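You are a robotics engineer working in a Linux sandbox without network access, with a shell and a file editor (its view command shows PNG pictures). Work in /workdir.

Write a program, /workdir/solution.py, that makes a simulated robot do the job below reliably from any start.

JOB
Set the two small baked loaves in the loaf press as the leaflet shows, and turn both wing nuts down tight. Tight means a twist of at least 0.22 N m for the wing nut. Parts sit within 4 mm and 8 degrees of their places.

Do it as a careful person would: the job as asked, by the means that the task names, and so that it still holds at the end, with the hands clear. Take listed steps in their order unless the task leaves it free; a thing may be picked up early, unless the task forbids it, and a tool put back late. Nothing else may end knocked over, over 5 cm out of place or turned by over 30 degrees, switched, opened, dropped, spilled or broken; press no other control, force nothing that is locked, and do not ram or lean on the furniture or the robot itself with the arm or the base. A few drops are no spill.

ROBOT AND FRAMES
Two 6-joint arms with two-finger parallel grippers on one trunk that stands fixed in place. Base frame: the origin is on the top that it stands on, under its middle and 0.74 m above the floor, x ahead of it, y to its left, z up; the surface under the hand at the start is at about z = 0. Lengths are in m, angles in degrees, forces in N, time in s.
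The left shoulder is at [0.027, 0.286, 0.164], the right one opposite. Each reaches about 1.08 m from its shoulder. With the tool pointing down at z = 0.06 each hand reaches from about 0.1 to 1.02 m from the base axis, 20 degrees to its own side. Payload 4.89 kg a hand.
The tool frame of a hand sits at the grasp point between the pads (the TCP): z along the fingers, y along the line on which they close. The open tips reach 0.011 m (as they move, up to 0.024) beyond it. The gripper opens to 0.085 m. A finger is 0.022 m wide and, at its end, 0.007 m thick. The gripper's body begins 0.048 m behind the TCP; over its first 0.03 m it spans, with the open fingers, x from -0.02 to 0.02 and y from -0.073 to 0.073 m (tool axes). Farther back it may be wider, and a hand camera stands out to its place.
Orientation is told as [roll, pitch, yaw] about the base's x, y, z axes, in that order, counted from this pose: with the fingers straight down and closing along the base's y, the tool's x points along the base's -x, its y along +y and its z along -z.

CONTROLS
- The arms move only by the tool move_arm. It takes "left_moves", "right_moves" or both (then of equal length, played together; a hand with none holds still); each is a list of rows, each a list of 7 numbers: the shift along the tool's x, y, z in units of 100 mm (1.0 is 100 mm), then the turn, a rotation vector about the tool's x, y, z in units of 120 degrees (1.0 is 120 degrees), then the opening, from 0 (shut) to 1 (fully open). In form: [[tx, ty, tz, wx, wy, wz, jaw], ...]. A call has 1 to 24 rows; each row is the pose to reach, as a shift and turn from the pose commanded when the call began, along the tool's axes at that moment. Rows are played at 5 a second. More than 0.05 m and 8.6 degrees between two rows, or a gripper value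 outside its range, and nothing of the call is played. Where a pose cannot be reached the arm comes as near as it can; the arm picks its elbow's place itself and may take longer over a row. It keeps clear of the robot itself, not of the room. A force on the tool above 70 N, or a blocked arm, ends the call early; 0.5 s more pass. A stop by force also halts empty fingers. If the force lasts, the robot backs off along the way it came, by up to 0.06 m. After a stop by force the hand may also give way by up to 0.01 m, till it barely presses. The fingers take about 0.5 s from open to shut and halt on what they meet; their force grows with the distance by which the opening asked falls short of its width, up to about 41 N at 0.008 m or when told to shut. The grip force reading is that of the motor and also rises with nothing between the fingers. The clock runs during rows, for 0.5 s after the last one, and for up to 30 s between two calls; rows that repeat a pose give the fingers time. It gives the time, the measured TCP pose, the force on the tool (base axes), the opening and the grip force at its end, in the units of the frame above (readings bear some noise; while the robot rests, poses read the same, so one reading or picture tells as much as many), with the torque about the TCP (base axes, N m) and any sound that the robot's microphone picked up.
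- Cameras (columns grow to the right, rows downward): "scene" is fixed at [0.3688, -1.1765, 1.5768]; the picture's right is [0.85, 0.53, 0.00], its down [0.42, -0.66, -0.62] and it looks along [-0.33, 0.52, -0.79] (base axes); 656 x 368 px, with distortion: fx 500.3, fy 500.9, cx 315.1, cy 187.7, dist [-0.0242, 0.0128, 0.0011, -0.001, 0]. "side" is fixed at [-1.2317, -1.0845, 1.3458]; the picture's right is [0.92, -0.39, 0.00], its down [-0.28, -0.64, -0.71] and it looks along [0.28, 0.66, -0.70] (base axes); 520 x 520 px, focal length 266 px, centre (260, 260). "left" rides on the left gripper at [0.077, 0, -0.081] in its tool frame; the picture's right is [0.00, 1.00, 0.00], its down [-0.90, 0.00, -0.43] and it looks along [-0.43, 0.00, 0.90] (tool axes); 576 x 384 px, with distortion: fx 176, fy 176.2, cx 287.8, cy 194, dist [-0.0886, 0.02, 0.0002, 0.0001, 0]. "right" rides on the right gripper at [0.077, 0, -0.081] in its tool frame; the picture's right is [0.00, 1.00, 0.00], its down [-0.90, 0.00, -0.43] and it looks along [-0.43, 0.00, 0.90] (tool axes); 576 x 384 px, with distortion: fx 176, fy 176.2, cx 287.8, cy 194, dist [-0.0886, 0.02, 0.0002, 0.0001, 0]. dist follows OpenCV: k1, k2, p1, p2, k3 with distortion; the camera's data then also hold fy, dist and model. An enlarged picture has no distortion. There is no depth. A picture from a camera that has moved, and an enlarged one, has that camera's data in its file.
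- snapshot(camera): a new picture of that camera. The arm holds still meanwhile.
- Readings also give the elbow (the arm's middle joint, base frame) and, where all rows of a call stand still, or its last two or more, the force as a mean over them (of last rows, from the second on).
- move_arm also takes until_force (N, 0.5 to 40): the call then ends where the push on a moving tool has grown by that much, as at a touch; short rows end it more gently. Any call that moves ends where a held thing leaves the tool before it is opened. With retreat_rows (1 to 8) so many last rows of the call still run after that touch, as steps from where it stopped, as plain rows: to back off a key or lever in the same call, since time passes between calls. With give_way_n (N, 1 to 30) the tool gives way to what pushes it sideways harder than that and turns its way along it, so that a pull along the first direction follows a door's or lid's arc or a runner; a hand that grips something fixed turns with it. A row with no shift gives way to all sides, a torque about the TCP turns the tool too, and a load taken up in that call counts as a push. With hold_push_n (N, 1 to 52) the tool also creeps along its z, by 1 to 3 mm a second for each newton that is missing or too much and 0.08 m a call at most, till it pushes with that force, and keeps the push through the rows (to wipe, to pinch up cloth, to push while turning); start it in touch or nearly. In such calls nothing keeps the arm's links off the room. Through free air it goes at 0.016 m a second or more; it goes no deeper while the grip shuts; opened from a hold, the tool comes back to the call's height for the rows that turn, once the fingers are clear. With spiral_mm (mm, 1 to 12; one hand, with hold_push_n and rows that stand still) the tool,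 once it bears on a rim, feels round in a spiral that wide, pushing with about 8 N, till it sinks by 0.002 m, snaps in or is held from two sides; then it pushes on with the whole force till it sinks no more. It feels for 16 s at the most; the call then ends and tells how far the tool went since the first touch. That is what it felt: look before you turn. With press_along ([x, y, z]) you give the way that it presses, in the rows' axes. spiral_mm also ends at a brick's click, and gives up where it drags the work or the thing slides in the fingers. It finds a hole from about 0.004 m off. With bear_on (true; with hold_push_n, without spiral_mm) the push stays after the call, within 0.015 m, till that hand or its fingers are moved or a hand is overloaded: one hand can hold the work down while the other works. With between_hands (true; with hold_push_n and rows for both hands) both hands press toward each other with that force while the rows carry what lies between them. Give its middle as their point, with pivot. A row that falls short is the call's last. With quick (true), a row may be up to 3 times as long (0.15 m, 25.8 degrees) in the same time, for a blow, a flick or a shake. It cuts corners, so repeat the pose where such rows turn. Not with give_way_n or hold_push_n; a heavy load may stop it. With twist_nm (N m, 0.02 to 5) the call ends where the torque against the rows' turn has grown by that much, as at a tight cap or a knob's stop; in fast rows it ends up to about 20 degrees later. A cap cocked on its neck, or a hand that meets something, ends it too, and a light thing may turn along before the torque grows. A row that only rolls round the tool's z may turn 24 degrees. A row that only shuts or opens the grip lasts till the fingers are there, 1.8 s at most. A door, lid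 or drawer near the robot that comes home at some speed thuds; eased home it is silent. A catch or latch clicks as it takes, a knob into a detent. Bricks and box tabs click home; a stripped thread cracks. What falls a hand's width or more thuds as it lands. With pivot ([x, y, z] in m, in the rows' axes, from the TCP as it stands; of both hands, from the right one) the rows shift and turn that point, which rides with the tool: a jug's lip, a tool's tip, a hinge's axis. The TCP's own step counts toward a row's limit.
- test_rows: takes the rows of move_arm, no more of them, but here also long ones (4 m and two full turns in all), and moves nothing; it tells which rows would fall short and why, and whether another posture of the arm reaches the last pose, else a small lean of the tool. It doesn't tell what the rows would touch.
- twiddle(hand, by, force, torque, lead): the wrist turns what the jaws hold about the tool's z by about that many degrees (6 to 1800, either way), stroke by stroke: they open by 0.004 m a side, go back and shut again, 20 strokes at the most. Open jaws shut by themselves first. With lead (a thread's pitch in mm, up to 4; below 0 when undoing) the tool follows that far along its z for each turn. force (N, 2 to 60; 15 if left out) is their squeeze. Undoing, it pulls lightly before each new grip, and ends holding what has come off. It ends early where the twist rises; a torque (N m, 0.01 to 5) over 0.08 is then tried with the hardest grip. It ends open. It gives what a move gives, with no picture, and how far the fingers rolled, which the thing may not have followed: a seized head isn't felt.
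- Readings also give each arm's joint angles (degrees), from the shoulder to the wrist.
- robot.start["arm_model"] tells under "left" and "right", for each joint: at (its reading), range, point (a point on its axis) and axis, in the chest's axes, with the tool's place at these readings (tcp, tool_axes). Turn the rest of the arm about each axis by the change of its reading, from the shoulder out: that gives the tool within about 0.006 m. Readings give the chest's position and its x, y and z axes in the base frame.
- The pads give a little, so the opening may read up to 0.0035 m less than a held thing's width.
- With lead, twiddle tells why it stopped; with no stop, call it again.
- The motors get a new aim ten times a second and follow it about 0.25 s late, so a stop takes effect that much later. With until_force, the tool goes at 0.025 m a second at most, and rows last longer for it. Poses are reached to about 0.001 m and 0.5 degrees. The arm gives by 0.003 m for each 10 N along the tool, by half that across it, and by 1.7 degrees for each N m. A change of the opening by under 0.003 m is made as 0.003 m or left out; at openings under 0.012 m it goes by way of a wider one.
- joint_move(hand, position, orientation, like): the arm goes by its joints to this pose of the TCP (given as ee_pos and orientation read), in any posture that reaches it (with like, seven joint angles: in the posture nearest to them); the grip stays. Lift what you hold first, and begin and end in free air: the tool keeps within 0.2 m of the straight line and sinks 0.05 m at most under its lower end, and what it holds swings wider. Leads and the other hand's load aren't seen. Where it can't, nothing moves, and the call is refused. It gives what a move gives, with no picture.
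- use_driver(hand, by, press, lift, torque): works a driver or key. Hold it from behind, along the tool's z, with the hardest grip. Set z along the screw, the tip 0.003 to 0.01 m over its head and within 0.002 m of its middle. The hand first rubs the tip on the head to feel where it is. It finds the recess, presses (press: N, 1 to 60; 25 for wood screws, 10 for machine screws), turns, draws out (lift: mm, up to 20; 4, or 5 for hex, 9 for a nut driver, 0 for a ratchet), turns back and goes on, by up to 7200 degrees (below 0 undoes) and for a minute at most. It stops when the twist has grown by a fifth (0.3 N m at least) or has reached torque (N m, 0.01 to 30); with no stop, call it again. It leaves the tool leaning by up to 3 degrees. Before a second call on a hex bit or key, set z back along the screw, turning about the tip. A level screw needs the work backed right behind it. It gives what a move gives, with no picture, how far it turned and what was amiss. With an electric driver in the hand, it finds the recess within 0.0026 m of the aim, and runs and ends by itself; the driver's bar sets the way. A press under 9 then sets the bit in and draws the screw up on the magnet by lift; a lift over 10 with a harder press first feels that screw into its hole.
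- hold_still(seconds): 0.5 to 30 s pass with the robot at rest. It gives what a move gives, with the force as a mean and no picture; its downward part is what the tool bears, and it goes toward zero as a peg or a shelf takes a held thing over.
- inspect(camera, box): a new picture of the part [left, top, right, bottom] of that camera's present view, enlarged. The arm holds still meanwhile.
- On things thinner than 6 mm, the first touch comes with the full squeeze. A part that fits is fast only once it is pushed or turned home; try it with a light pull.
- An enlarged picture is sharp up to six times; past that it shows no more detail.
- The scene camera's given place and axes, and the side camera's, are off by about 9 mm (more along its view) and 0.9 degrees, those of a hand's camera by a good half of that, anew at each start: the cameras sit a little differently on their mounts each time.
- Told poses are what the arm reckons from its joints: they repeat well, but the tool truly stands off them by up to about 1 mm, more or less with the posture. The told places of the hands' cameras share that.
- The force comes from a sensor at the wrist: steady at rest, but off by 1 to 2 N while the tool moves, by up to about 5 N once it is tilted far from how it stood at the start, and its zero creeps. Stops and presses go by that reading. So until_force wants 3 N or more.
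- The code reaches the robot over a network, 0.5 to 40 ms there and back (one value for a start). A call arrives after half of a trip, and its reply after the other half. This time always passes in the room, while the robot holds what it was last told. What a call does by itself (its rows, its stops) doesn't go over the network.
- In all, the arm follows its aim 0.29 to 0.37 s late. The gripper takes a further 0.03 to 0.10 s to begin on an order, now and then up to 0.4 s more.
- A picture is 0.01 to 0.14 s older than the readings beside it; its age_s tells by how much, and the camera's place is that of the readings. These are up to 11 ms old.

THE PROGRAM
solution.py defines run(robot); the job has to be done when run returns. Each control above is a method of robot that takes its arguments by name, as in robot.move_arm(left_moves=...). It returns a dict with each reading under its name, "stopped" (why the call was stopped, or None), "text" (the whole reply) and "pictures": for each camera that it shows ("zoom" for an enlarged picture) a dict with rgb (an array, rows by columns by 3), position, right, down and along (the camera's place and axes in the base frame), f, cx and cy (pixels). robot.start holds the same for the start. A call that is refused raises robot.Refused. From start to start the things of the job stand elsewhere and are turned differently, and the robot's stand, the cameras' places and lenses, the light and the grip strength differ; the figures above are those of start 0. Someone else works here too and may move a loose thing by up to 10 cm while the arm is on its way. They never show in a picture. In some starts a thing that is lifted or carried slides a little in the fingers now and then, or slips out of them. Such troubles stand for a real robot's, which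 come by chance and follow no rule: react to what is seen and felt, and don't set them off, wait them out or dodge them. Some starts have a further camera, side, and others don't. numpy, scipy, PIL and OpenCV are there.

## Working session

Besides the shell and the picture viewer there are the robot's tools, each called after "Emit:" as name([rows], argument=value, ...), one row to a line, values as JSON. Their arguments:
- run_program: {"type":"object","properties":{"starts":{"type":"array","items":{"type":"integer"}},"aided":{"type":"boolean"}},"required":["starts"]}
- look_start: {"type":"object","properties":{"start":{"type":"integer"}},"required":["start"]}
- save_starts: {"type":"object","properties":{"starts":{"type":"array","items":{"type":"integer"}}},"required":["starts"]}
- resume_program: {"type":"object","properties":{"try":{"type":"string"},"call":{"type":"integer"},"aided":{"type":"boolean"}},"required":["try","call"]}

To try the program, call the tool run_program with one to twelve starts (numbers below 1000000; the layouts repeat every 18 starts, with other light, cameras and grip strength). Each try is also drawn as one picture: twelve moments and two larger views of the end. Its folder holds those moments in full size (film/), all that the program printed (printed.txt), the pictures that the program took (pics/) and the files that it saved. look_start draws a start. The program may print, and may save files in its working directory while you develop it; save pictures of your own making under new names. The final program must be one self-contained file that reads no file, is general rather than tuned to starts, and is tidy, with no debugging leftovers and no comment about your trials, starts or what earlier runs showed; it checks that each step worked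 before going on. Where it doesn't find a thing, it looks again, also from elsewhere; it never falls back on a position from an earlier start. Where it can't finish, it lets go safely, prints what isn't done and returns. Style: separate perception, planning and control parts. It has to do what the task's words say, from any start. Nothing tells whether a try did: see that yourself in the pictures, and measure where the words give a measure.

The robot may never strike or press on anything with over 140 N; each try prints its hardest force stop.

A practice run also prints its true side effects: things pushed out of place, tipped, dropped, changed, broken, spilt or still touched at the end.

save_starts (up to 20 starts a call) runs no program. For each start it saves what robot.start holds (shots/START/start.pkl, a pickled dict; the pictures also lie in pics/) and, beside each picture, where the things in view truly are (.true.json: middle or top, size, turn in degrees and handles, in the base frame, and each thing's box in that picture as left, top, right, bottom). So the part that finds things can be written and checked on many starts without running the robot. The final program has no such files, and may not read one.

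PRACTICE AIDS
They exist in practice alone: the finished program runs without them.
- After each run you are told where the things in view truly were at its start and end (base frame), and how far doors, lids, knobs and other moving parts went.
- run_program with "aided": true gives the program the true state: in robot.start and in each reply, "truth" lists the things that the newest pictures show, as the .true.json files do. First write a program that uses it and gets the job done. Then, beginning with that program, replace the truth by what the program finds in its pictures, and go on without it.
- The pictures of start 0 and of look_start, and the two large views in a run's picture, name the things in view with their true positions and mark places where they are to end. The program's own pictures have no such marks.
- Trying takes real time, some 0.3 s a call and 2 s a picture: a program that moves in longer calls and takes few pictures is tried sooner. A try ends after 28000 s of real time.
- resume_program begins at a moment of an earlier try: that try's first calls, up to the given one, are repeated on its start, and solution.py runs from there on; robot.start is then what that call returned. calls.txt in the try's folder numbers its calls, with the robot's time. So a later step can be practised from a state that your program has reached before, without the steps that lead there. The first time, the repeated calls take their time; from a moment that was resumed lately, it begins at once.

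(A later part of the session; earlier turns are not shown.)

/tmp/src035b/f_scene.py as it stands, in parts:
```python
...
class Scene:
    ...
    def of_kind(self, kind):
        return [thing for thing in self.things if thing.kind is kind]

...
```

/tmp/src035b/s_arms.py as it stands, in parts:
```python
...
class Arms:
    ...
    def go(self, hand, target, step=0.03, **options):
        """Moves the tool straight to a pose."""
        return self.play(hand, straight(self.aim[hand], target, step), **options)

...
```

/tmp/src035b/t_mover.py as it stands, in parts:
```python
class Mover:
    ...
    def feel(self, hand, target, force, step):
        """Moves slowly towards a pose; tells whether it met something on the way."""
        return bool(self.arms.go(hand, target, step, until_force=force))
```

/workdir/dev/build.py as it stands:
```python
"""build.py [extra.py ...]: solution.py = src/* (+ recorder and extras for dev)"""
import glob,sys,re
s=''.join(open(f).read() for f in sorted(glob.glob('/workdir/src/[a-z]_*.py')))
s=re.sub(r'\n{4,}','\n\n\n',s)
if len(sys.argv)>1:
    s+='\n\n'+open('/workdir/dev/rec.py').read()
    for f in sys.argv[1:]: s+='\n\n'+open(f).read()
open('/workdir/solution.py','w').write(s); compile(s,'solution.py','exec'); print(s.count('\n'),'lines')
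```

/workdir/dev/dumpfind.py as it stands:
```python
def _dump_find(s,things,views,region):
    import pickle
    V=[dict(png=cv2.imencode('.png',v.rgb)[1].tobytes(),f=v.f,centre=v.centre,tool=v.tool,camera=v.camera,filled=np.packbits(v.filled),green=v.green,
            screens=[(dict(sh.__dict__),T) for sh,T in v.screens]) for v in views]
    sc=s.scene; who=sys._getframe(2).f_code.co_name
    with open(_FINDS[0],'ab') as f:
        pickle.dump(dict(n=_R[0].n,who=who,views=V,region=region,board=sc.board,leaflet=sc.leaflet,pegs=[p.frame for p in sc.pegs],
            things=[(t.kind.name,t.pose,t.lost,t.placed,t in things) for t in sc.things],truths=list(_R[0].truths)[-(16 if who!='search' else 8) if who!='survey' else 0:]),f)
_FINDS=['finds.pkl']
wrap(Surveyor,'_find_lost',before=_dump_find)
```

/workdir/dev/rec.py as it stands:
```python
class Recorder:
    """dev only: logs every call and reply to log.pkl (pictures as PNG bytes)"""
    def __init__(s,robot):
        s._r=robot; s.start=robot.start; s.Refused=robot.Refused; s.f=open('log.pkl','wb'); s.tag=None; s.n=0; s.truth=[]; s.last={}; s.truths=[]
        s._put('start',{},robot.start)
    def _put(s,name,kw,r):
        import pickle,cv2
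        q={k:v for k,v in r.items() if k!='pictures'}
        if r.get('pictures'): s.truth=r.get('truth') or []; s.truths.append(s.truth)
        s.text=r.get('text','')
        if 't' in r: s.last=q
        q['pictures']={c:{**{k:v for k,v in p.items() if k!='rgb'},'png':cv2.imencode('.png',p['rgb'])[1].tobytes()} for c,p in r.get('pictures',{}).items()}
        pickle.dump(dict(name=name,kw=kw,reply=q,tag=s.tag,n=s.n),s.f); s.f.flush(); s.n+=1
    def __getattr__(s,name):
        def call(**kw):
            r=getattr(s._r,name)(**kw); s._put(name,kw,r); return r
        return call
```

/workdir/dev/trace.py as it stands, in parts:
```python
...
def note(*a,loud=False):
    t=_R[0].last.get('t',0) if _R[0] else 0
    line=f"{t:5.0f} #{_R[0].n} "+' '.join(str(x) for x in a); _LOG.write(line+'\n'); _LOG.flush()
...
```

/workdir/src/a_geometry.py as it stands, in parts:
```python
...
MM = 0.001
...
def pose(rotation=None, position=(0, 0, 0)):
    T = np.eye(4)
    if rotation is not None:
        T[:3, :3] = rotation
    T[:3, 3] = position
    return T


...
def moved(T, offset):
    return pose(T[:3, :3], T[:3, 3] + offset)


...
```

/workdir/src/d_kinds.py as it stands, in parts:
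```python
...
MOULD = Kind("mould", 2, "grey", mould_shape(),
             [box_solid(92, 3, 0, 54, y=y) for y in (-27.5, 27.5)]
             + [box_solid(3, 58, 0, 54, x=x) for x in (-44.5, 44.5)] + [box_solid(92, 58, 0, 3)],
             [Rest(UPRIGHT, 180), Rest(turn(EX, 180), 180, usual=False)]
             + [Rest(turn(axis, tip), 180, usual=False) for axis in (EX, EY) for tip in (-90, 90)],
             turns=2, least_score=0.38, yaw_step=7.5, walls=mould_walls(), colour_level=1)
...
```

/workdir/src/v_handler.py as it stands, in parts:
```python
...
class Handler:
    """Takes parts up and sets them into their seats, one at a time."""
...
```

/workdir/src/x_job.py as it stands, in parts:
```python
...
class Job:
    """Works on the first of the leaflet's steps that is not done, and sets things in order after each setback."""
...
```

```bash
cd /workdir; cat > dev/forceridge.py <<'E'
_steps=Job._steps
Job._steps=lambda s:_steps(s)[:3]
_ins=Handler._insert; _fs=Handler.finds_seated; _n=[0,False]
def _insert(s,seat,release,probes):
    if seat.kind is MOULD and seat.host is not None and _n[0]==sum(m.placed for m in s.scene.of_kind(MOULD)):
        _n[0]+=1; _n[1]=True
        off=[(4,0),(0,4),(3,-3),(0,0),(-4,0),(0,-3)][int(s.arms.reading['t']*10)%6]; note('FORCE RIDGE',off)
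        s.arms.go(s.hand,moved(release,seat.pose[:3,:3]@[off[0]*MM,off[1]*MM,9*MM]))
        s.mover.feel(s.hand,moved(release,seat.pose[:3,:3]@[off[0]*MM,off[1]*MM,0]),4,2*MM)
        return True
    return _ins(s,seat,release,probes)
def _finds(s,seat,thing):
    if _n[1]: _n[1]=False; return False
    return _fs(s,seat,thing)
Handler._insert=_insert; Handler.finds_seated=_finds
E
python3 dev/build.py dev/trace.py dev/dumpfind.py dev/forceridge.py
```

```text
3023 lines
```

Emit:
run_program(starts=[142,157,158,141,126,159], aided=true)

```text
start 142: the program ran to its end; ended at 492 s after 404 calls; force stops 0; side effects: none; picture: runs/036_start142/film.png
truly, at the start (base frame, m): press base middle [0.225, 0.046, 0.08], turned -114.0 degrees; press bar middle [0.397, 0.045, 0.019], turned -90.0 degrees; press mould middle [0.487, 0.347, 0.039], turned -88.0 degrees; small baked loaf middle [0.38, -0.195, 0.032], turned -87.0 degrees; pressing plate middle [0.473, -0.11, 0.027], turned -90.0 degrees; wooden spacer middle [0.221, 0.275, 0.027], turned 52.0 degrees; black washer middle [0.47, 0.185, 0.022], turned -90.0 degrees; press mould middle [0.361, 0.359, 0.039], turned -165.0 degrees; small baked loaf middle [0.223, -0.234, 0.032], turned -55.0 degrees; pressing plate middle [0.545, -0.296, 0.021], turned 45.0 degrees; wooden spacer middle [0.194, 0.366, 0.015], turned 22.0 degrees; black washer middle [0.47, 0.13, 0.022], turned -90.0 degrees; wing nut middle [0.479, 0.078, 0.021], turned 83.0 degrees; wing nut middle [0.47, -0.011, 0.023], turned -90.0 degrees; loaf press leaflet middle [0.625, 0.045, 0.133], turned -90.0 degrees; green board middle [0.365, 0.045, 0.013], turned -90.0 degrees
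truly, at the end (base frame, m): press base middle [0.27, 0.047, 0.08], turned -98.0 degrees; press bar middle [0.397, 0.045, 0.019], turned -90.0 degrees; press mould middle [0.264, -0.006, 0.057], turned 82.0 degrees; small baked loaf middle [0.38, -0.195, 0.032], turned -87.0 degrees; pressing plate middle [0.473, -0.11, 0.027], turned -90.0 degrees; wooden spacer middle [0.221, 0.275, 0.027], turned 52.0 degrees; black washer middle [0.47, 0.185, 0.022], turned -90.0 degrees; press mould middle [0.278, 0.098, 0.057], turned 82.0 degrees; small baked loaf middle [0.223, -0.234, 0.032], turned -55.0 degrees; pressing plate middle [0.545, -0.296, 0.021], turned 46.0 degrees; wooden spacer middle [0.194, 0.366, 0.015], turned 22.0 degrees; black washer middle [0.47, 0.13, 0.022], turned -90.0 degrees; wing nut middle [0.478, 0.075, 0.02], turned 83.0 degrees; wing nut middle [0.47, -0.011, 0.023], turned -90.0 degrees
Setback: a mould is not seen in its place.
Setback: a mould is not seen in its place.
The loaves are in the press, and both wing nuts are tight.

start 157: the program ran to its end; ended at 833 s after 671 calls; force stops 0; side effects: none; picture: runs/036_start157/film.png
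truly, at the start (base frame, m): press base middle [0.182, 0.025, 0.077], turned -62.0 degrees; press bar middle [0.397, 0.045, 0.019], turned -90.0 degrees; press mould middle [0.478, 0.398, 0.036], turned -8.0 degrees; small baked loaf middle [0.379, -0.215, 0.032], turned -49.0 degrees; pressing plate middle [0.473, -0.11, 0.027], turned -90.0 degrees; wooden spacer middle [0.232, 0.222, 0.027], turned 140.0 degrees; black washer middle [0.47, 0.185, 0.022], turned -90.0 degrees; press mould middle [0.37, 0.29, 0.039], turned -88.0 degrees; small baked loaf middle [0.248, -0.21, 0.032], turned -34.0 degrees; pressing plate middle [0.473, -0.225, 0.027], turned -90.0 degrees; wooden spacer middle [0.171, 0.302, 0.015], turned 97.0 degrees; black washer middle [0.47, 0.13, 0.022], turned -90.0 degrees; wing nut middle [0.35, 0.216, 0.02], turned -2.0 degrees; wing nut middle [0.471, 0.064, 0.02], turned 91.0 degrees; loaf press leaflet middle [0.625, 0.045, 0.133], turned -90.0 degrees; green board middle [0.365, 0.045, 0.013], turned -90.0 degrees
truly, at the end (base frame, m): press base middle [0.251, 0.026, 0.08], turned -90.0 degrees; press bar middle [0.397, 0.045, 0.019], turned -90.0 degrees; press mould middle [0.251, -0.027, 0.057], turned 90.0 degrees; small baked loaf middle [0.379, -0.215, 0.032], turned -49.0 degrees; pressing plate middle [0.473, -0.11, 0.027], turned -90.0 degrees; wooden spacer middle [0.232, 0.222, 0.027], turned 140.0 degrees; black washer middle [0.47, 0.185, 0.022], turned -90.0 degrees; press mould middle [0.251, 0.077, 0.057], turned -90.0 degrees; small baked loaf middle [0.248, -0.21, 0.032], turned -34.0 degrees; pressing plate middle [0.473, -0.225, 0.027], turned -90.0 degrees; wooden spacer middle [0.171, 0.302, 0.015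], turned 97.0 degrees; black washer middle [0.47, 0.13, 0.022], turned -90.0 degrees; wing nut middle [0.261, 0.301, 0.023], turned -161.0 degrees; wing nut middle [0.471, 0.063, 0.02], turned 91.0 degrees
Setback: a mould is not seen in its place.
Setback: a mould is not seen in its place.
Setback: a mould does not go into its place.
Setback: a mould does not go into its place.
The loaves are in the press, and both wing nuts are tight.

start 158: the program ran to its end; ended at 463 s after 375 calls; force stops 0; side effects: none; picture: runs/036_start158/film.png
truly, at the start (base frame, m): press base middle [0.191, -0.112, 0.08], turned -96.0 degrees; press bar middle [0.347, -0.005, 0.019], turned -90.0 degrees; press mould middle [0.415, 0.313, 0.039], turned 125.0 degrees; small baked loaf middle [0.33, -0.245, 0.032], turned -87.0 degrees; pressing plate middle [0.423, -0.16, 0.027], turned -90.0 degrees; wooden spacer middle [0.193, 0.181, 0.027], turned 111.0 degrees; black washer middle [0.42, 0.135, 0.022], turned -90.0 degrees; press mould middle [0.317, 0.274, 0.039], turned 93.0 degrees; small baked loaf middle [0.237, -0.339, 0.032], turned -20.0 degrees; pressing plate middle [0.403, -0.368, 0.023], turned -56.0 degrees; wooden spacer middle [0.239, 0.313, 0.027], turned 8.0 degrees; black washer middle [0.42, 0.08, 0.022], turned -90.0 degrees; wing nut middle [0.276, 0.106, 0.021], turned -112.0 degrees; wing nut middle [0.302, -0.163, 0.021], turned -100.0 degrees; loaf press leaflet middle [0.58, -0.031, 0.133], turned -90.0 degrees; green board middle [0.315, -0.005, 0.013], turned -90.0 degrees
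truly, at the end (base frame, m): press base middle [0.191, -0.112, 0.08], turned -96.0 degrees; press bar middle [0.347, -0.005, 0.019], turned -90.0 degrees; press mould middle [0.197, -0.06, 0.057], turned 83.0 degrees; small baked loaf middle [0.33, -0.245, 0.032], turned -87.0 degrees; pressing plate middle [0.423, -0.16, 0.027], turned -90.0 degrees; wooden spacer middle [0.193, 0.181, 0.027], turned 111.0 degrees; black washer middle [0.42, 0.135, 0.022], turned -90.0 degrees; press mould middle [0.185, -0.164, 0.057], turned 84.0 degrees; small baked loaf middle [0.237, -0.339, 0.032], turned -20.0 degrees; pressing plate middle [0.403, -0.368, 0.023], turned -56.0 degrees; wooden spacer middle [0.239, 0.313, 0.027], turned 8.0 degrees; black washer middle [0.42, 0.08, 0.022], turned -90.0 degrees; wing nut middle [0.275, 0.103, 0.02], turned -112.0 degrees; wing nut middle [0.287, -0.105, 0.023], turned -89.0 degrees
Setback: a mould is not seen in its place.
Setback: a mould is not seen in its place.
The loaves are in the press, and both wing nuts are tight.

start 141: the program ran to its end; ended at 555 s after 460 calls; force stops 0; side effects: none; picture: runs/036_start141/film.png
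truly, at the start (base frame, m): press base middle [0.181, 0.026, 0.076], turned -70.0 degrees; press bar middle [0.397, 0.045, 0.019], turned -90.0 degrees; press mould middle [0.403, 0.4, 0.036], turned 173.0 degrees; small baked loaf middle [0.385, -0.275, 0.032], turned 71.0 degrees; pressing plate middle [0.396, -0.151, 0.027], turned -8.0 degrees; wooden spacer middle [0.184, 0.364, 0.015], turned -94.0 degrees; black washer middle [0.47, 0.185, 0.022], turned -90.0 degrees; press mould middle [0.436, 0.28, 0.039], turned -150.0 degrees; small baked loaf middle [0.193, -0.227, 0.029], turned 32.0 degrees; pressing plate middle [0.555, -0.279, 0.015], turned 81.0 degrees; wooden spacer middle [0.28, 0.252, 0.027], turned -142.0 degrees; black washer middle [0.47, 0.13, 0.022], turned -90.0 degrees; wing nut middle [0.327, 0.02, 0.021], turned -178.0 degrees; wing nut middle [0.348, 0.127, 0.021], turned 86.0 degrees; loaf press leaflet middle [0.626, 0.065, 0.133], turned -90.0 degrees; green board middle [0.365, 0.045, 0.013], turned -90.0 degrees
truly, at the end (base frame, m): press base middle [0.251, 0.017, 0.08], turned -90.0 degrees; press bar middle [0.397, 0.045, 0.019], turned -90.0 degrees; press mould middle [0.25, -0.035, 0.057], turned 90.0 degrees; small baked loaf middle [0.385, -0.275, 0.032], turned 71.0 degrees; pressing plate middle [0.396, -0.151, 0.027], turned -8.0 degrees; wooden spacer middle [0.184, 0.364, 0.015], turned -94.0 degrees; black washer middle [0.47, 0.185, 0.022], turned -90.0 degrees; press mould middle [0.252, 0.068, 0.057], turned 90.0 degrees; small baked loaf middle [0.193, -0.227, 0.028], turned 32.0 degrees; pressing plate middle [0.555, -0.279, 0.015], turned 81.0 degrees; wooden spacer middle [0.28, 0.252, 0.027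], turned -142.0 degrees; black washer middle [0.47, 0.13, 0.022], turned -90.0 degrees; wing nut middle [0.341, 0.01, 0.023], turned 163.0 degrees; wing nut middle [0.337, 0.127, 0.023], turned -89.0 degrees
Setback: a mould is not seen in its place.
Setback: a mould is not seen in its place.
The loaves are in the press, and both wing nuts are tight.

start 126: the program ran to its end; ended at 575 s after 461 calls; force stops 0; side effects: none; picture: runs/036_start126/film.png
truly, at the start (base frame, m): press base middle [0.202, 0.012, 0.078], turned -99.0 degrees; press bar middle [0.397, 0.045, 0.019], turned -90.0 degrees; press mould middle [0.463, 0.392, 0.038], turned -85.0 degrees; small baked loaf middle [0.38, -0.195, 0.032], turned -87.0 degrees; pressing plate middle [0.461, -0.141, 0.027], turned -105.0 degrees; wooden spacer middle [0.215, 0.211, 0.027], turned 89.0 degrees; black washer middle [0.47, 0.185, 0.022], turned -90.0 degrees; press mould middle [0.401, 0.278, 0.039], turned 159.0 degrees; small baked loaf middle [0.272, -0.256, 0.032], turned 41.0 degrees; pressing plate middle [0.441, -0.301, 0.025], turned -53.0 degrees; wooden spacer middle [0.237, 0.354, 0.027], turned 123.0 degrees; black washer middle [0.47, 0.13, 0.022], turned -90.0 degrees; wing nut middle [0.47, 0.065, 0.023], turned -90.0 degrees; wing nut middle [0.439, 0.044, 0.02], turned -88.0 degrees; loaf press leaflet middle [0.626, 0.037, 0.133], turned -90.0 degrees; green board middle [0.365, 0.045, 0.013], turned -90.0 degrees
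truly, at the end (base frame, m): press base middle [0.243, 0.008, 0.08], turned -86.0 degrees; press bar middle [0.397, 0.045, 0.019], turned -90.0 degrees; press mould middle [0.247, -0.044, 0.057], turned 95.0 degrees; small baked loaf middle [0.38, -0.195, 0.032], turned -87.0 degrees; pressing plate middle [0.461, -0.141, 0.027], turned -105.0 degrees; wooden spacer middle [0.215, 0.211, 0.027], turned 89.0 degrees; black washer middle [0.47, 0.185, 0.022], turned -90.0 degrees; press mould middle [0.239, 0.059, 0.057], turned 95.0 degrees; small baked loaf middle [0.272, -0.256, 0.032], turned 41.0 degrees; pressing plate middle [0.441, -0.302, 0.025], turned -53.0 degrees; wooden spacer middle [0.237, 0.354, 0.027], turned 123.0 degrees; black washer middle [0.47, 0.13, 0.022], turned -90.0 degrees; wing nut middle [0.47, 0.065, 0.023], turned -90.0 degrees; wing nut middle [0.439, 0.044, 0.02], turned -88.0 degrees
Setback: the grip is too weak to lift a base.
Setback: a mould is not seen in its place.
Setback: a mould is not seen in its place.
The loaves are in the press, and both wing nuts are tight.

start 159: the program ran to its end; ended at 645 s after 511 calls; force stops 0; side effects: none; picture: runs/036_start159/film.png
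truly, at the start (base frame, m): press base middle [0.181, 0.026, 0.076], turned -70.0 degrees; press bar middle [0.397, 0.045, 0.019], turned -90.0 degrees; press mould middle [0.403, 0.4, 0.036], turned 173.0 degrees; small baked loaf middle [0.385, -0.275, 0.032], turned 71.0 degrees; pressing plate middle [0.396, -0.151, 0.027], turned -8.0 degrees; wooden spacer middle [0.184, 0.364, 0.015], turned -94.0 degrees; black washer middle [0.47, 0.185, 0.022], turned -90.0 degrees; press mould middle [0.436, 0.28, 0.039], turned -150.0 degrees; small baked loaf middle [0.193, -0.227, 0.029], turned 32.0 degrees; pressing plate middle [0.555, -0.279, 0.015], turned 81.0 degrees; wooden spacer middle [0.28, 0.252, 0.027], turned -142.0 degrees; black washer middle [0.47, 0.13, 0.022], turned -90.0 degrees; wing nut middle [0.327, 0.02, 0.021], turned -178.0 degrees; wing nut middle [0.348, 0.128, 0.021], turned 86.0 degrees; loaf press leaflet middle [0.626, 0.065, 0.133], turned -90.0 degrees; green board middle [0.365, 0.045, 0.013], turned -90.0 degrees
truly, at the end (base frame, m): press base middle [0.249, 0.005, 0.08], turned -90.0 degrees; press bar middle [0.397, 0.045, 0.019], turned -90.0 degrees; press mould middle [0.249, -0.046, 0.057], turned 90.0 degrees; small baked loaf middle [0.385, -0.275, 0.032], turned 71.0 degrees; pressing plate middle [0.396, -0.151, 0.027], turned -8.0 degrees; wooden spacer middle [0.184, 0.364, 0.015], turned -94.0 degrees; black washer middle [0.47, 0.185, 0.022], turned -90.0 degrees; press mould middle [0.25, 0.057, 0.057], turned 90.0 degrees; small baked loaf middle [0.193, -0.227, 0.029], turned 32.0 degrees; pressing plate middle [0.555, -0.279, 0.015], turned 81.0 degrees; wooden spacer middle [0.28, 0.252, 0.027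], turned -142.0 degrees; black washer middle [0.47, 0.13, 0.022], turned -90.0 degrees; wing nut middle [0.339, 0.02, 0.023], turned 161.0 degrees; wing nut middle [0.32, 0.189, 0.023], turned 180.0 degrees
Setback: a wing nut is not where it was.
Setback: a mould is not seen in its place.
Setback: a mould is not seen in its place.
The loaves are in the press, and both wing nuts are tight.
```

```bash
cd /workdir; awk '/FORCE RIDGE/{p=1} p' runs/036_start157/notes.txt | grep -v "in hand" | cut -c1-170 | head -150
```

```text
  212 #172 FORCE RIDGE (-4, 0)
  215 #174   feel True left [ 0.4 -0.2  6.2] dF [0.2 0.6 1.3]
  218 #177 >>> Setback: a mould is not seen in its place.
  222 #180 SEARCH mould [251.3  76.4  56.4]
  229 #196   fit misses base 0.57 seen0.91 d [ 0.8  1.9  1.5  0.  -0.1  0. ] err[ 0.5 -0.7  1.6] yaw-0.1 tilt0.1/0
  229 #196   fit misses bar 0.90 seen1.00 d [ 1.1 -0.4  0.8  0.  -0.   0. ] err[ 1.6 -0.2  0.7] yaw-0.2 tilt0.5/0
  229 #196   fit misses spacer 0.22 seen0.80 d [ 0.3 -0.4  0.1  0.   0.   0. ] err[ 1.3  0.7 -0.1] yaw0.0 tilt0.0/0
  229 #196 REFRESH
  284 #233   fit misses base 0.60 seen0.71 d [ 0.1  2.6  0.4  0.1 -0.   0.1] err[-0.2 -0.1  0.5] yaw-0.0 tilt0.0/0
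  284 #233   fit misses bar 0.77 seen0.83 d [-0.1 -0.1  0.2 -0.   0.   0. ] err[0.5 0.1 0.1] yaw-0.2 tilt0.6/0
  284 #233   fit misses mould 0.54 seen1.00 d [-0.4 -0.1  0.3 -0.   0.3  0.2] err[ 1.3 -0.5  1.8] yaw0.4 tilt18.4/17
  284 #233   fit misses plate 0.60 seen1.00 d [-0.  -0.3  0.2  0.  -0.   0. ] err[-0.  -0.3 -0.6] yaw-0.1 tilt0.0/0
  284 #233   fit misses plate 0.56 seen1.00 d [-0.   0.1  0.1  0.   0.  -0.1] err[-0.1  0.  -0.6] yaw-0.1 tilt0.0/0
  284 #233   fit misses loaf 0.55 seen1.00 d [ 0.1  0.   0.4 -0.   0.   0.1] err[ 0.  -0.2 -0.4] yaw0.4 tilt0.3/0
  284 #233   fit misses loaf 0.52 seen1.00 d [ 0.1 -0.   0.2 -0.   0.   0. ] err[-0.5  0.1 -0.7] yaw1.1 tilt0.1/0
  284 #233   fit misses spacer 0.91 seen1.00 d [-0.2 -0.2 -0.2 -0.  -0.  -0. ] err[ 0.8  0.9 -0.4] yaw0.0 tilt0.0/0
  284 #233   fit misses spacer 0.66 seen1.00 d [-0.3 -0.2 -0.4  0.  -0.2 -0. ] err[1.3 0.7 0.2] yaw0.0 tilt89.6/90
  284 #233   fit misses washer 0.64 seen1.00 d [-0.  -0.2  0.1 -0.  -0.   0. ] err[1.2 0.5 0.2] yaw0.0 tilt0.0/0
  284 #233   fit misses washer 0.58 seen0.83 d [-0.3 -0.1 -0.2 -0.  -0.   0. ] err[ 0.7  0.2 -0.6] yaw0.0 tilt0.0/0
  284 #233   fit misses wing nut 0.66 seen1.00 d [-0.2 -0.2 -0.2 -1.   0.1 -0.2] err[ 0.3 -0.3  0.3] yaw-1.3 tilt88.0/90
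  284 #233   fit misses wing nut 0.62 seen1.00 d [-0.7  1.6 -0.1 -0.  -0.   1.7] err[ 0.6  1.4 -0.8] yaw-0.3 tilt0.0/0
  284 #233   lost []
  284 #233   EXAMINE [252.   80.6  58.5] err[ 1.   1.6 -1.5] yaw-0.3 tilt3.7/3
  332 #258   fit misses base 0.50 seen0.64 d [ 0.6  1.7  1.2 -0.   0.  -0. ] err[ 0.4 -0.8  1.2] yaw-0.1 tilt0.1/0
  332 #258   found [251.4  79.2  60. ] err[0.4 0.2 0. ] yaw-0.1 tilt3.0/3
  344 #266   fit measure_base base 0.45 seen0.50 d [-0.  -0.   0.  -0.1 -0.   0. ] err[-0.2 -2.7 -0. ] yaw-0.1 tilt0.1/0
  344 #267   fit measure_host base 0.43 seen0.30 d [ 0.1  0.1  0.  -0.   0.  -0. ] err[-0.2 -2.5  0. ] yaw-0.1 tilt0.1/0
  344 #267 PICK mould left [251.4  79.2  60. ] cost 0.0+0.1+0.1 tilt 3/0 
  346 #271   fit refit mould 0.68 seen1.00 d [ 0.6  1.8  0.7  2.2 -1.6 -0.2] err[0.2 1.  0.7] yaw-0.2 tilt4.8/3
  351 #273   feel False left [ 0.5  0.  -0.4] dF [ 0.  -0.2  0.4]
  352 #275   fit refit mould 0.55 seen1.00 d [ 0.3  0.1  0.9 -0.1  0.5  0.3] err[0.8 1.2 1.6] yaw-0.0 tilt4.7/3
  352 #275   fit refit mould 0.64 seen1.00 d [-0.1 -0.2 -0.6 -0.  -0.8 -0.2] err[0.3 1.  1. ] yaw-0.2 tilt4.6/3
  358 #280   held gap 58.0 N 42.3 F [ 0.2 -0.5 -1.5]
  361 #287   fit measure_base base 0.73 seen0.32 d [-0.3  2.   0.  -0.  -0.   0.2] err[-0.5 -0.6 -0. ] yaw0.0 tilt0.0/0
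  361 #288   fit _measure_hold mould 0.55 seen0.93 d [-0.6 -0.8 -2.3 -0.1  0.   0. ] err[-0.2  0.2  2. ] yaw-0.3 tilt0.2/2
  364 #291   fit _measure_hold mould 0.64 seen0.93 d [ 0.1 -0.1  0.1 -0.   0.   0. ] err[ 0.5 -0.2  0.6] yaw-0.3 tilt0.2/1
  367 #293   feel True left [ 0.  -0.7  8.4] dF [ 0.3 -0.3  1.3]
  370 #295   feel True left [ 0.  -0.5  3.3] dF [-0.9  0.5  1.8]
  374 #299   fit finds_seated mould 0.67 seen0.92 d [-0.2  1.4  1.4 -0.  -0.   0.1] err[-0.3 -0.2  0.8] yaw-0.0 tilt0.1/0
  374 #299   likeness 0.78
  378 #307   fit measure_base base 0.53 seen0.37 d [-0.4  0.1  0.  -0.  -0.   0.1] err[-0.6 -2.5 -0. ] yaw-0.0 tilt0.0/0
  378 #308   fit measure_host base 0.53 seen0.33 d [ 0.2 -0.   0.  -0.  -0.  -0.1] err[-0.4 -2.5 -0. ] yaw-0.1 tilt0.1/0
  378 #308 PICK mould left [479.5 398.6  37.5] cost 0.0+0.2+0.2 tilt 18/0 
  383 #312   fit refit mould 0.55 seen1.00 d [-0.8 -1.3 -0.7 -0.7 -0.1  0.1] err[ 0.6 -1.4  0.7] yaw0.4 tilt19.1/17
  388 #314   feel False left [ 0.4  0.1 -0.2] dF [-0.1  0.4 -0.1]
  389 #316   fit refit mould 0.63 seen1.00 d [-0.1  2.  -0.2  2.5 -0.5 -0.1] err[ 0.3 -0.5  0.9] yaw0.1 tilt16.6/17
  389 #316   fit refit mould 0.59 seen1.00 d [-0.1  0.2 -0.   0.1  0.  -0. ] err[ 0.3 -0.3  0.9] yaw0.1 tilt16.6/17
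  394 #321   held gap 58.0 N 42.0 F [ 0.8 -0.7 -1.4]
  402 #329   fit measure_base base 0.53 seen0.11 d [ 0.   1.4  0.  -0.  -0.   0.1] err[-0.4 -1.2 -0. ] yaw-0.0 tilt0.0/0
  402 #330   fit _measure_hold mould 0.60 seen0.93 d [-0.6  0.1 -0.1  0.  -0.  -0. ] err[-0.8 -0.9  1.1] yaw-0.1 tilt0.1/0
  405 #333   fit _measure_hold mould 0.60 seen0.96 d [-0.1 -0.1 -0.2  0.  -0.  -0. ] err[-0.4 -0.5  0.7] yaw-0.1 tilt0.1/0
  406 #334 FORCE RIDGE (0, 4)
  409 #336   feel True left [-0.1  0.2  5.8] dF [-0.1  0.6  1.8]
  413 #339 >>> Setback: a mould is not seen in its place.
  416 #342 SEARCH mould [250.1 -27.3  56.5]
  431 #361   fit misses base 0.61 seen0.76 d [ 0.   1.9  0.7  0.  -0.   0.1] err[-0.4  0.4  0.7] yaw-0.0 tilt0.0/0
  431 #361   fit misses bar 0.91 seen0.97 d [-0.4 -0.2 -0.3  0.  -0.   0.2] err[ 0.1  0.  -0.4] yaw-0.1 tilt0.5/0
  431 #361 REFRESH
  479 #398   fit misses base 0.58 seen0.57 d [ 0.1  2.5  0.1  0.  -0.  -0.1] err[-0.3  1.   0.1] yaw-0.2 tilt0.1/0
  479 #398   fit misses bar 0.70 seen0.82 d [ 0.   0.  -0.2 -0.   0.  -0.1] err[ 0.6  0.3 -0.3] yaw-0.3 tilt0.6/0
  479 #398   fit misses plate 0.60 seen1.00 d [-0.1  0.3 -0.2  0.  -0.   0. ] err[-0.1  0.3 -1. ] yaw-0.1 tilt0.0/0
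  479 #398   fit misses plate 0.58 seen1.00 d [-0.3  0.1 -0.   0.  -0.   0. ] err[-0.3  0.1 -0.8] yaw0.0 tilt0.0/0
  479 #398   fit misses loaf 0.60 seen1.00 d [-0.2  0.2  0.2 -0.   0.  -0. ] err[-0.3 -0.  -0.6] yaw0.3 tilt0.3/0
  479 #398   fit misses loaf 0.53 seen1.00 d [-0.3  0.1  0.1 -0.   0.   0.1] err[-0.9  0.2 -0.8] yaw1.2 tilt0.1/0
  479 #398   fit misses spacer 0.90 seen1.00 d [ 0.1  0.  -0.2 -0.  -0.  -0. ] err[ 1.   1.2 -0.3] yaw0.0 tilt0.0/0
  479 #398   fit misses spacer 0.65 seen1.00 d [-0.   0.1 -0.3  0.  -0.2 -0.1] err[1.6 1.  0.3] yaw0.0 tilt89.6/90
  479 #398   fit misses washer 0.65 seen1.00 d [ 0.2  0.1  0.  -0.   0.  -0. ] err[1.4 0.7 0.1] yaw0.0 tilt0.0/0
  479 #398   fit misses washer 0.57 seen0.93 d [-0.2  0.2 -0.3 -0.  -0.   0. ] err[ 0.8  0.5 -0.7] yaw0.0 tilt0.0/0
  479 #398   fit misses wing nut 0.55 seen0.97 d [ 0.1 -0.3 -0.6 -1.5  0.3  0.4] err[ 0.5 -0.3 -0.1] yaw-0.7 tilt88.2/90
  479 #398   fit misses wing nut 0.62 seen1.00 d [-0.3  1.8 -0.1 -0.  -0.   1.4] err[ 1.   1.6 -0.8] yaw-0.5 tilt0.0/0
  479 #398   lost ['mould']
  519 #414   fit misses base 0.61 seen0.78 d [ 0.4  1.9  1.   0.  -0.   0.1] err[-0.1  0.4  0.9] yaw-0.0 tilt0.1/0
  519 #414   EXAMINE [250.5 -26.3  61.1] err[-2.5 -0.3  1.1] yaw0.1 tilt0.4/5
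  564 #438   fit misses base 0.54 seen0.53 d [0.4 1.6 0.7 0.  0.  0. ] err[-0.   0.1  0.7] yaw-0.1 tilt0.0/0
  564 #438   found [252.8 -26.4  59.8] err[-0.2 -0.4 -0.2] yaw0.5 tilt4.3/5
  586 #449   fit measure_base base 0.60 seen0.18 d [ 0.1  1.8  0.  -0.  -0.   0.1] err[-0.3  0.2 -0. ] yaw-0.0 tilt0.0/0
  586 #450   fit measure_host base 0.65 seen0.14 d [ 0.2  0.1  0.  -0.  -0.  -0.1] err[-0.2  0.3 -0. ] yaw-0.1 tilt0.0/0
  586 #450 PICK mould left [252.8 -26.4  59.8] cost 0.0+0.2+0.2 tilt 4/0 
  589 #454   fit refit mould 0.70 seen1.00 d [ 0.3 -0.3  1.  -0.8 -0.6 -0.7] err[-0.2 -0.3  0.8] yaw-0.2 tilt5.0/5
  593 #456   feel False left [-0.2 -0.4 -0.5] dF [-0.1 -0.1 -0.3]
  594 #458   fit refit mould 0.63 seen0.98 d [ 0.7  1.8  0.4  2.3 -1.3  0.7] err[-0.2  0.4  1.1] yaw0.5 tilt6.3/5
  594 #458   fit refit mould 0.60 seen0.98 d [ 0.2 -0.1  0.  -0.   0.1 -0.4] err[0.1 0.4 1.1] yaw0.1 tilt6.2/5
  600 #463   held gap 58.0 N 42.6 F [ 0.  -0.6 -1.3]
  604 #470   fit measure_base base 0.56 seen0.14 d [-0.6  2.2  0.  -0.  -0.   0. ] err[-0.8  2.5 -0. ] yaw-0.0 tilt0.0/0
  604 #471   fit _measure_hold mould 0.62 seen0.93 d [-0.6 -0.3 -0.2 -0.1  0.   0. ] err[-0.6  0.1  1. ] yaw-0.1 tilt0.2/2
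  607 #474   fit _measure_hold mould 0.63 seen0.93 d [-0.   0.   0.  -0.1  0.   0. ] err[-0.2  0.2  1.2] yaw-0.1 tilt0.3/2
  610 #476   feel True left [ 0.2 -0.2  7.9] dF [ 0.4 -0.5  0. ]
  612 #478   feel True left [0.1 0.1 4.6] dF [-0.4 -0.2  2. ]
  615 #480   feel True left [-0.5  0.6  6.1] dF [-0.7 -1.5 -0.3]
  617 #482   feel True left [ 0.3 -0.3  4.4] dF [-0.6 -0.3  2.7]
  620 #484   feel True left [-0.3  0.   4.3] dF [-0.5  0.2  1.4]
  622 #487   fit _measure_hold mould 0.62 seen0.93 d [ 0. -0. -0. -0.  0.  0.] err[-0.1 -0.1  1.3] yaw-0.1 tilt0.3/1
  625 #489   feel True left [-0.2  0.4  4.4] dF [0.1 0.  1.9]
  628 #491   feel True left [0.4 0.  4.2] dF [-0.2  0.   1.2]
  630 #493   feel True left [-0.3  0.4  4.2] dF [-0.5 -0.8  1.8]
  632 #495   feel True left [0.5 0.  4.3] dF [-1.6  0.5  2. ]
  635 #497   feel True left [-0.3  0.2  4.3] dF [-0.1  0.2  0.7]
  638 #499   feel True left [0.5 0.3 4.3] dF [-0.8 -0.7  0.3]
  640 #501   feel True left [-0.4  0.2  4.4] dF [-0.1 -0.2  1.6]
  642 #503   feel True left [0.4 0.4 5.7] dF [-0.9 -0.4  0.8]
  644 #505   feel True left [-0.1  0.   8.3] dF [-0.3  0.5  1.4]
  646 #507   feel True left [-0.4  0.6  9.6] dF [0.5 0.2 0.6]
  649 #509   feel True left [-0.3 -0.2  8. ] dF [0.5 0.  2.4]
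  651 #511   feel True left [0.3 0.  9.1] dF [0.  0.3 1.7]
  654 #513   feel True left [ 0.1 -0.1  9.2] dF [ 0.1 -0.5  1.9]
  656 #515   feel True left [-0.4  0.3  8.7] dF [-0.5  0.   0.7]
  659 #517   feel True left [-0.7  0.   7.7] dF [0.2 0.3 1.4]
  661 #519   feel True left [-0.2  0.2  9.1] dF [0.  0.1 0.9]
  663 #521   feel True left [-0.5  0.2  8.6] dF [ 0.  -0.5  1.7]
  666 #523   feel True left [-0.5  0.4  9.5] dF [0.2 0.4 0.7]
  668 #525   feel True left [ 0.  -0.3  7.7] dF [ 0.  -0.3  1. ]
  668 #525 >>> Setback: a mould does not go into its place.
  670 #527 UNLOAD
  674 #535   fit measure_base base 0.65 seen0.11 d [-0.3  2.5  0.  -0.  -0.   0. ] err[-0.5  2.9 -0. ] yaw-0.0 tilt0.0/0
  674 #536   fit _measure_hold mould 0.63 seen0.93 d [-0.  -0.1 -0.2 -0.   0.   0. ] err[-0.  -0.4  0.7] yaw-0.1 tilt0.2/1
  677 #539   fit _measure_hold mould 0.63 seen0.93 d [ 0.  -0.1 -0.  -0.   0.   0. ] err[-0.2 -0.5  0.5] yaw-0.1 tilt0.2/1
  680 #541   feel True left [-0.1 -0.2  4.5] dF [-0.5 -0.4  2. ]
  683 #543   feel True left [-0.2 -0.3  4.3] dF [-1.1 -0.4  1.8]
  685 #545   feel True left [-0.3  0.4  4.3] dF [-0.4 -3.1  1.5]
  688 #547   feel True left [ 0.5 -0.4  4.4] dF [-3.   0.4  2.1]
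  690 #549   feel True left [-0.2 -0.2  4.2] dF [-0.2 -0.3  1.5]
  692 #552   fit _measure_hold mould 0.63 seen0.93 d [0.  0.1 0.1 0.  0.  0. ] err[ 0.  -0.5  1.6] yaw-0.1 tilt0.3/1
  695 #554   feel True left [ 0.2 -0.5  4.3] dF [ 0.  -0.8  1.8]
  698 #556   feel True left [-0.  0.  4.] dF [-0.2 -0.5  1.6]
  700 #558   feel True left [-0.1  0.4  4.1] dF [-0.1 -1.4 -1. ]
  703 #560   feel True left [ 0.5 -0.1  3.8] dF [-1.   0.4  2. ]
  705 #562   feel True left [-0.2 -0.1  3.9] dF [-0.4  0.   1.5]
  708 #564   feel True left [ 0.5 -0.5  4.1] dF [-1.2  0.9  0.6]
  710 #566   feel True left [-0.  0.  4.] dF [0.3 0.2 1.5]
  712 #568   feel True left [0.3 0.2 6. ] dF [-0.7 -0.6  0.7]
  715 #570   feel True left [-0.1  0.6  4.1] dF [ 0.  -1.1  0.1]
  718 #572   feel True left [ 0.4 -1.   5.8] dF [-0.2  1.5  1.3]
  720 #574   feel True left [0.1 1.  3.8] dF [-1.  -2.1 -0.3]
  723 #576   feel True left [ 0.2 -1.2  4. ] dF [-2.4  1.   2.5]
  725 #578   feel True left [-0.  -1.4  4. ] dF [0.8 1.7 1.8]
  728 #580   feel True left [0.4 1.2 3.6] dF [ 0.5 -0.9 -1. ]
  730 #582   feel True left [-0.3  1.1  3.7] dF [-0.6 -1.5  2.4]
  732 #584   feel True left [ 0.  -1.5  5.9] dF [-0.2  1.3  0.7]
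  735 #586   feel True left [1.2 0.  4.2] dF [-0.1 -2.4  1.3]
  738 #588   feel True left [-0.9  0.   4.5] dF [1.4 0.3 0.1]
  740 #590   feel True left [0.7 1.7 3.7] dF [-2.1 -2.6  1.1]
  740 #590 >>> Setback: a mould does not go into its place.
  742 #592 UNLOAD
  752 #598   fit _measure_hold mould 0.64 seen0.96 d [ 0.5  0.4 -0.1  0.1  0.   0. ] err[1.2 0.8 1. ] yaw-0.2 tilt0.2/0
  754 #601   fit _measure_hold mould 0.62 seen0.96 d [-0.  -0.3  0.1 -0.   0.  -0. ] err[1.1 0.5 0.7] yaw-0.2 tilt0.2/0
  757 #603   feel True left [-0.   0.1  2.9] dF [0.4 0.4 1.4]
  767 #614   fit measure_base base 0.54 seen0.61 d [ 1.2 -1.3  0.  -0.   0.   0. ] err[ 1.1 -1.  -0. ] yaw-0.0 tilt0.0/0
  767 #615   fit measure_host base 0.49 seen0.37 d [-0.2  0.1 -0.  -0.  -0.   0.1] err[ 0.9 -0.9 -0. ] yaw0.0 tilt0.0/0
  767 #615 PICK mould left [371.8 285.9  39. ] cost 0.0+0.2+0.4 tilt 15/15 
  772 #619   fit refit mould 0.58 seen1.00 d [-0.2  1.9 -0.1  0.   0.   0.3] err[ 1.7  1.9 -0.1] yaw0.2 tilt0.0/0
```

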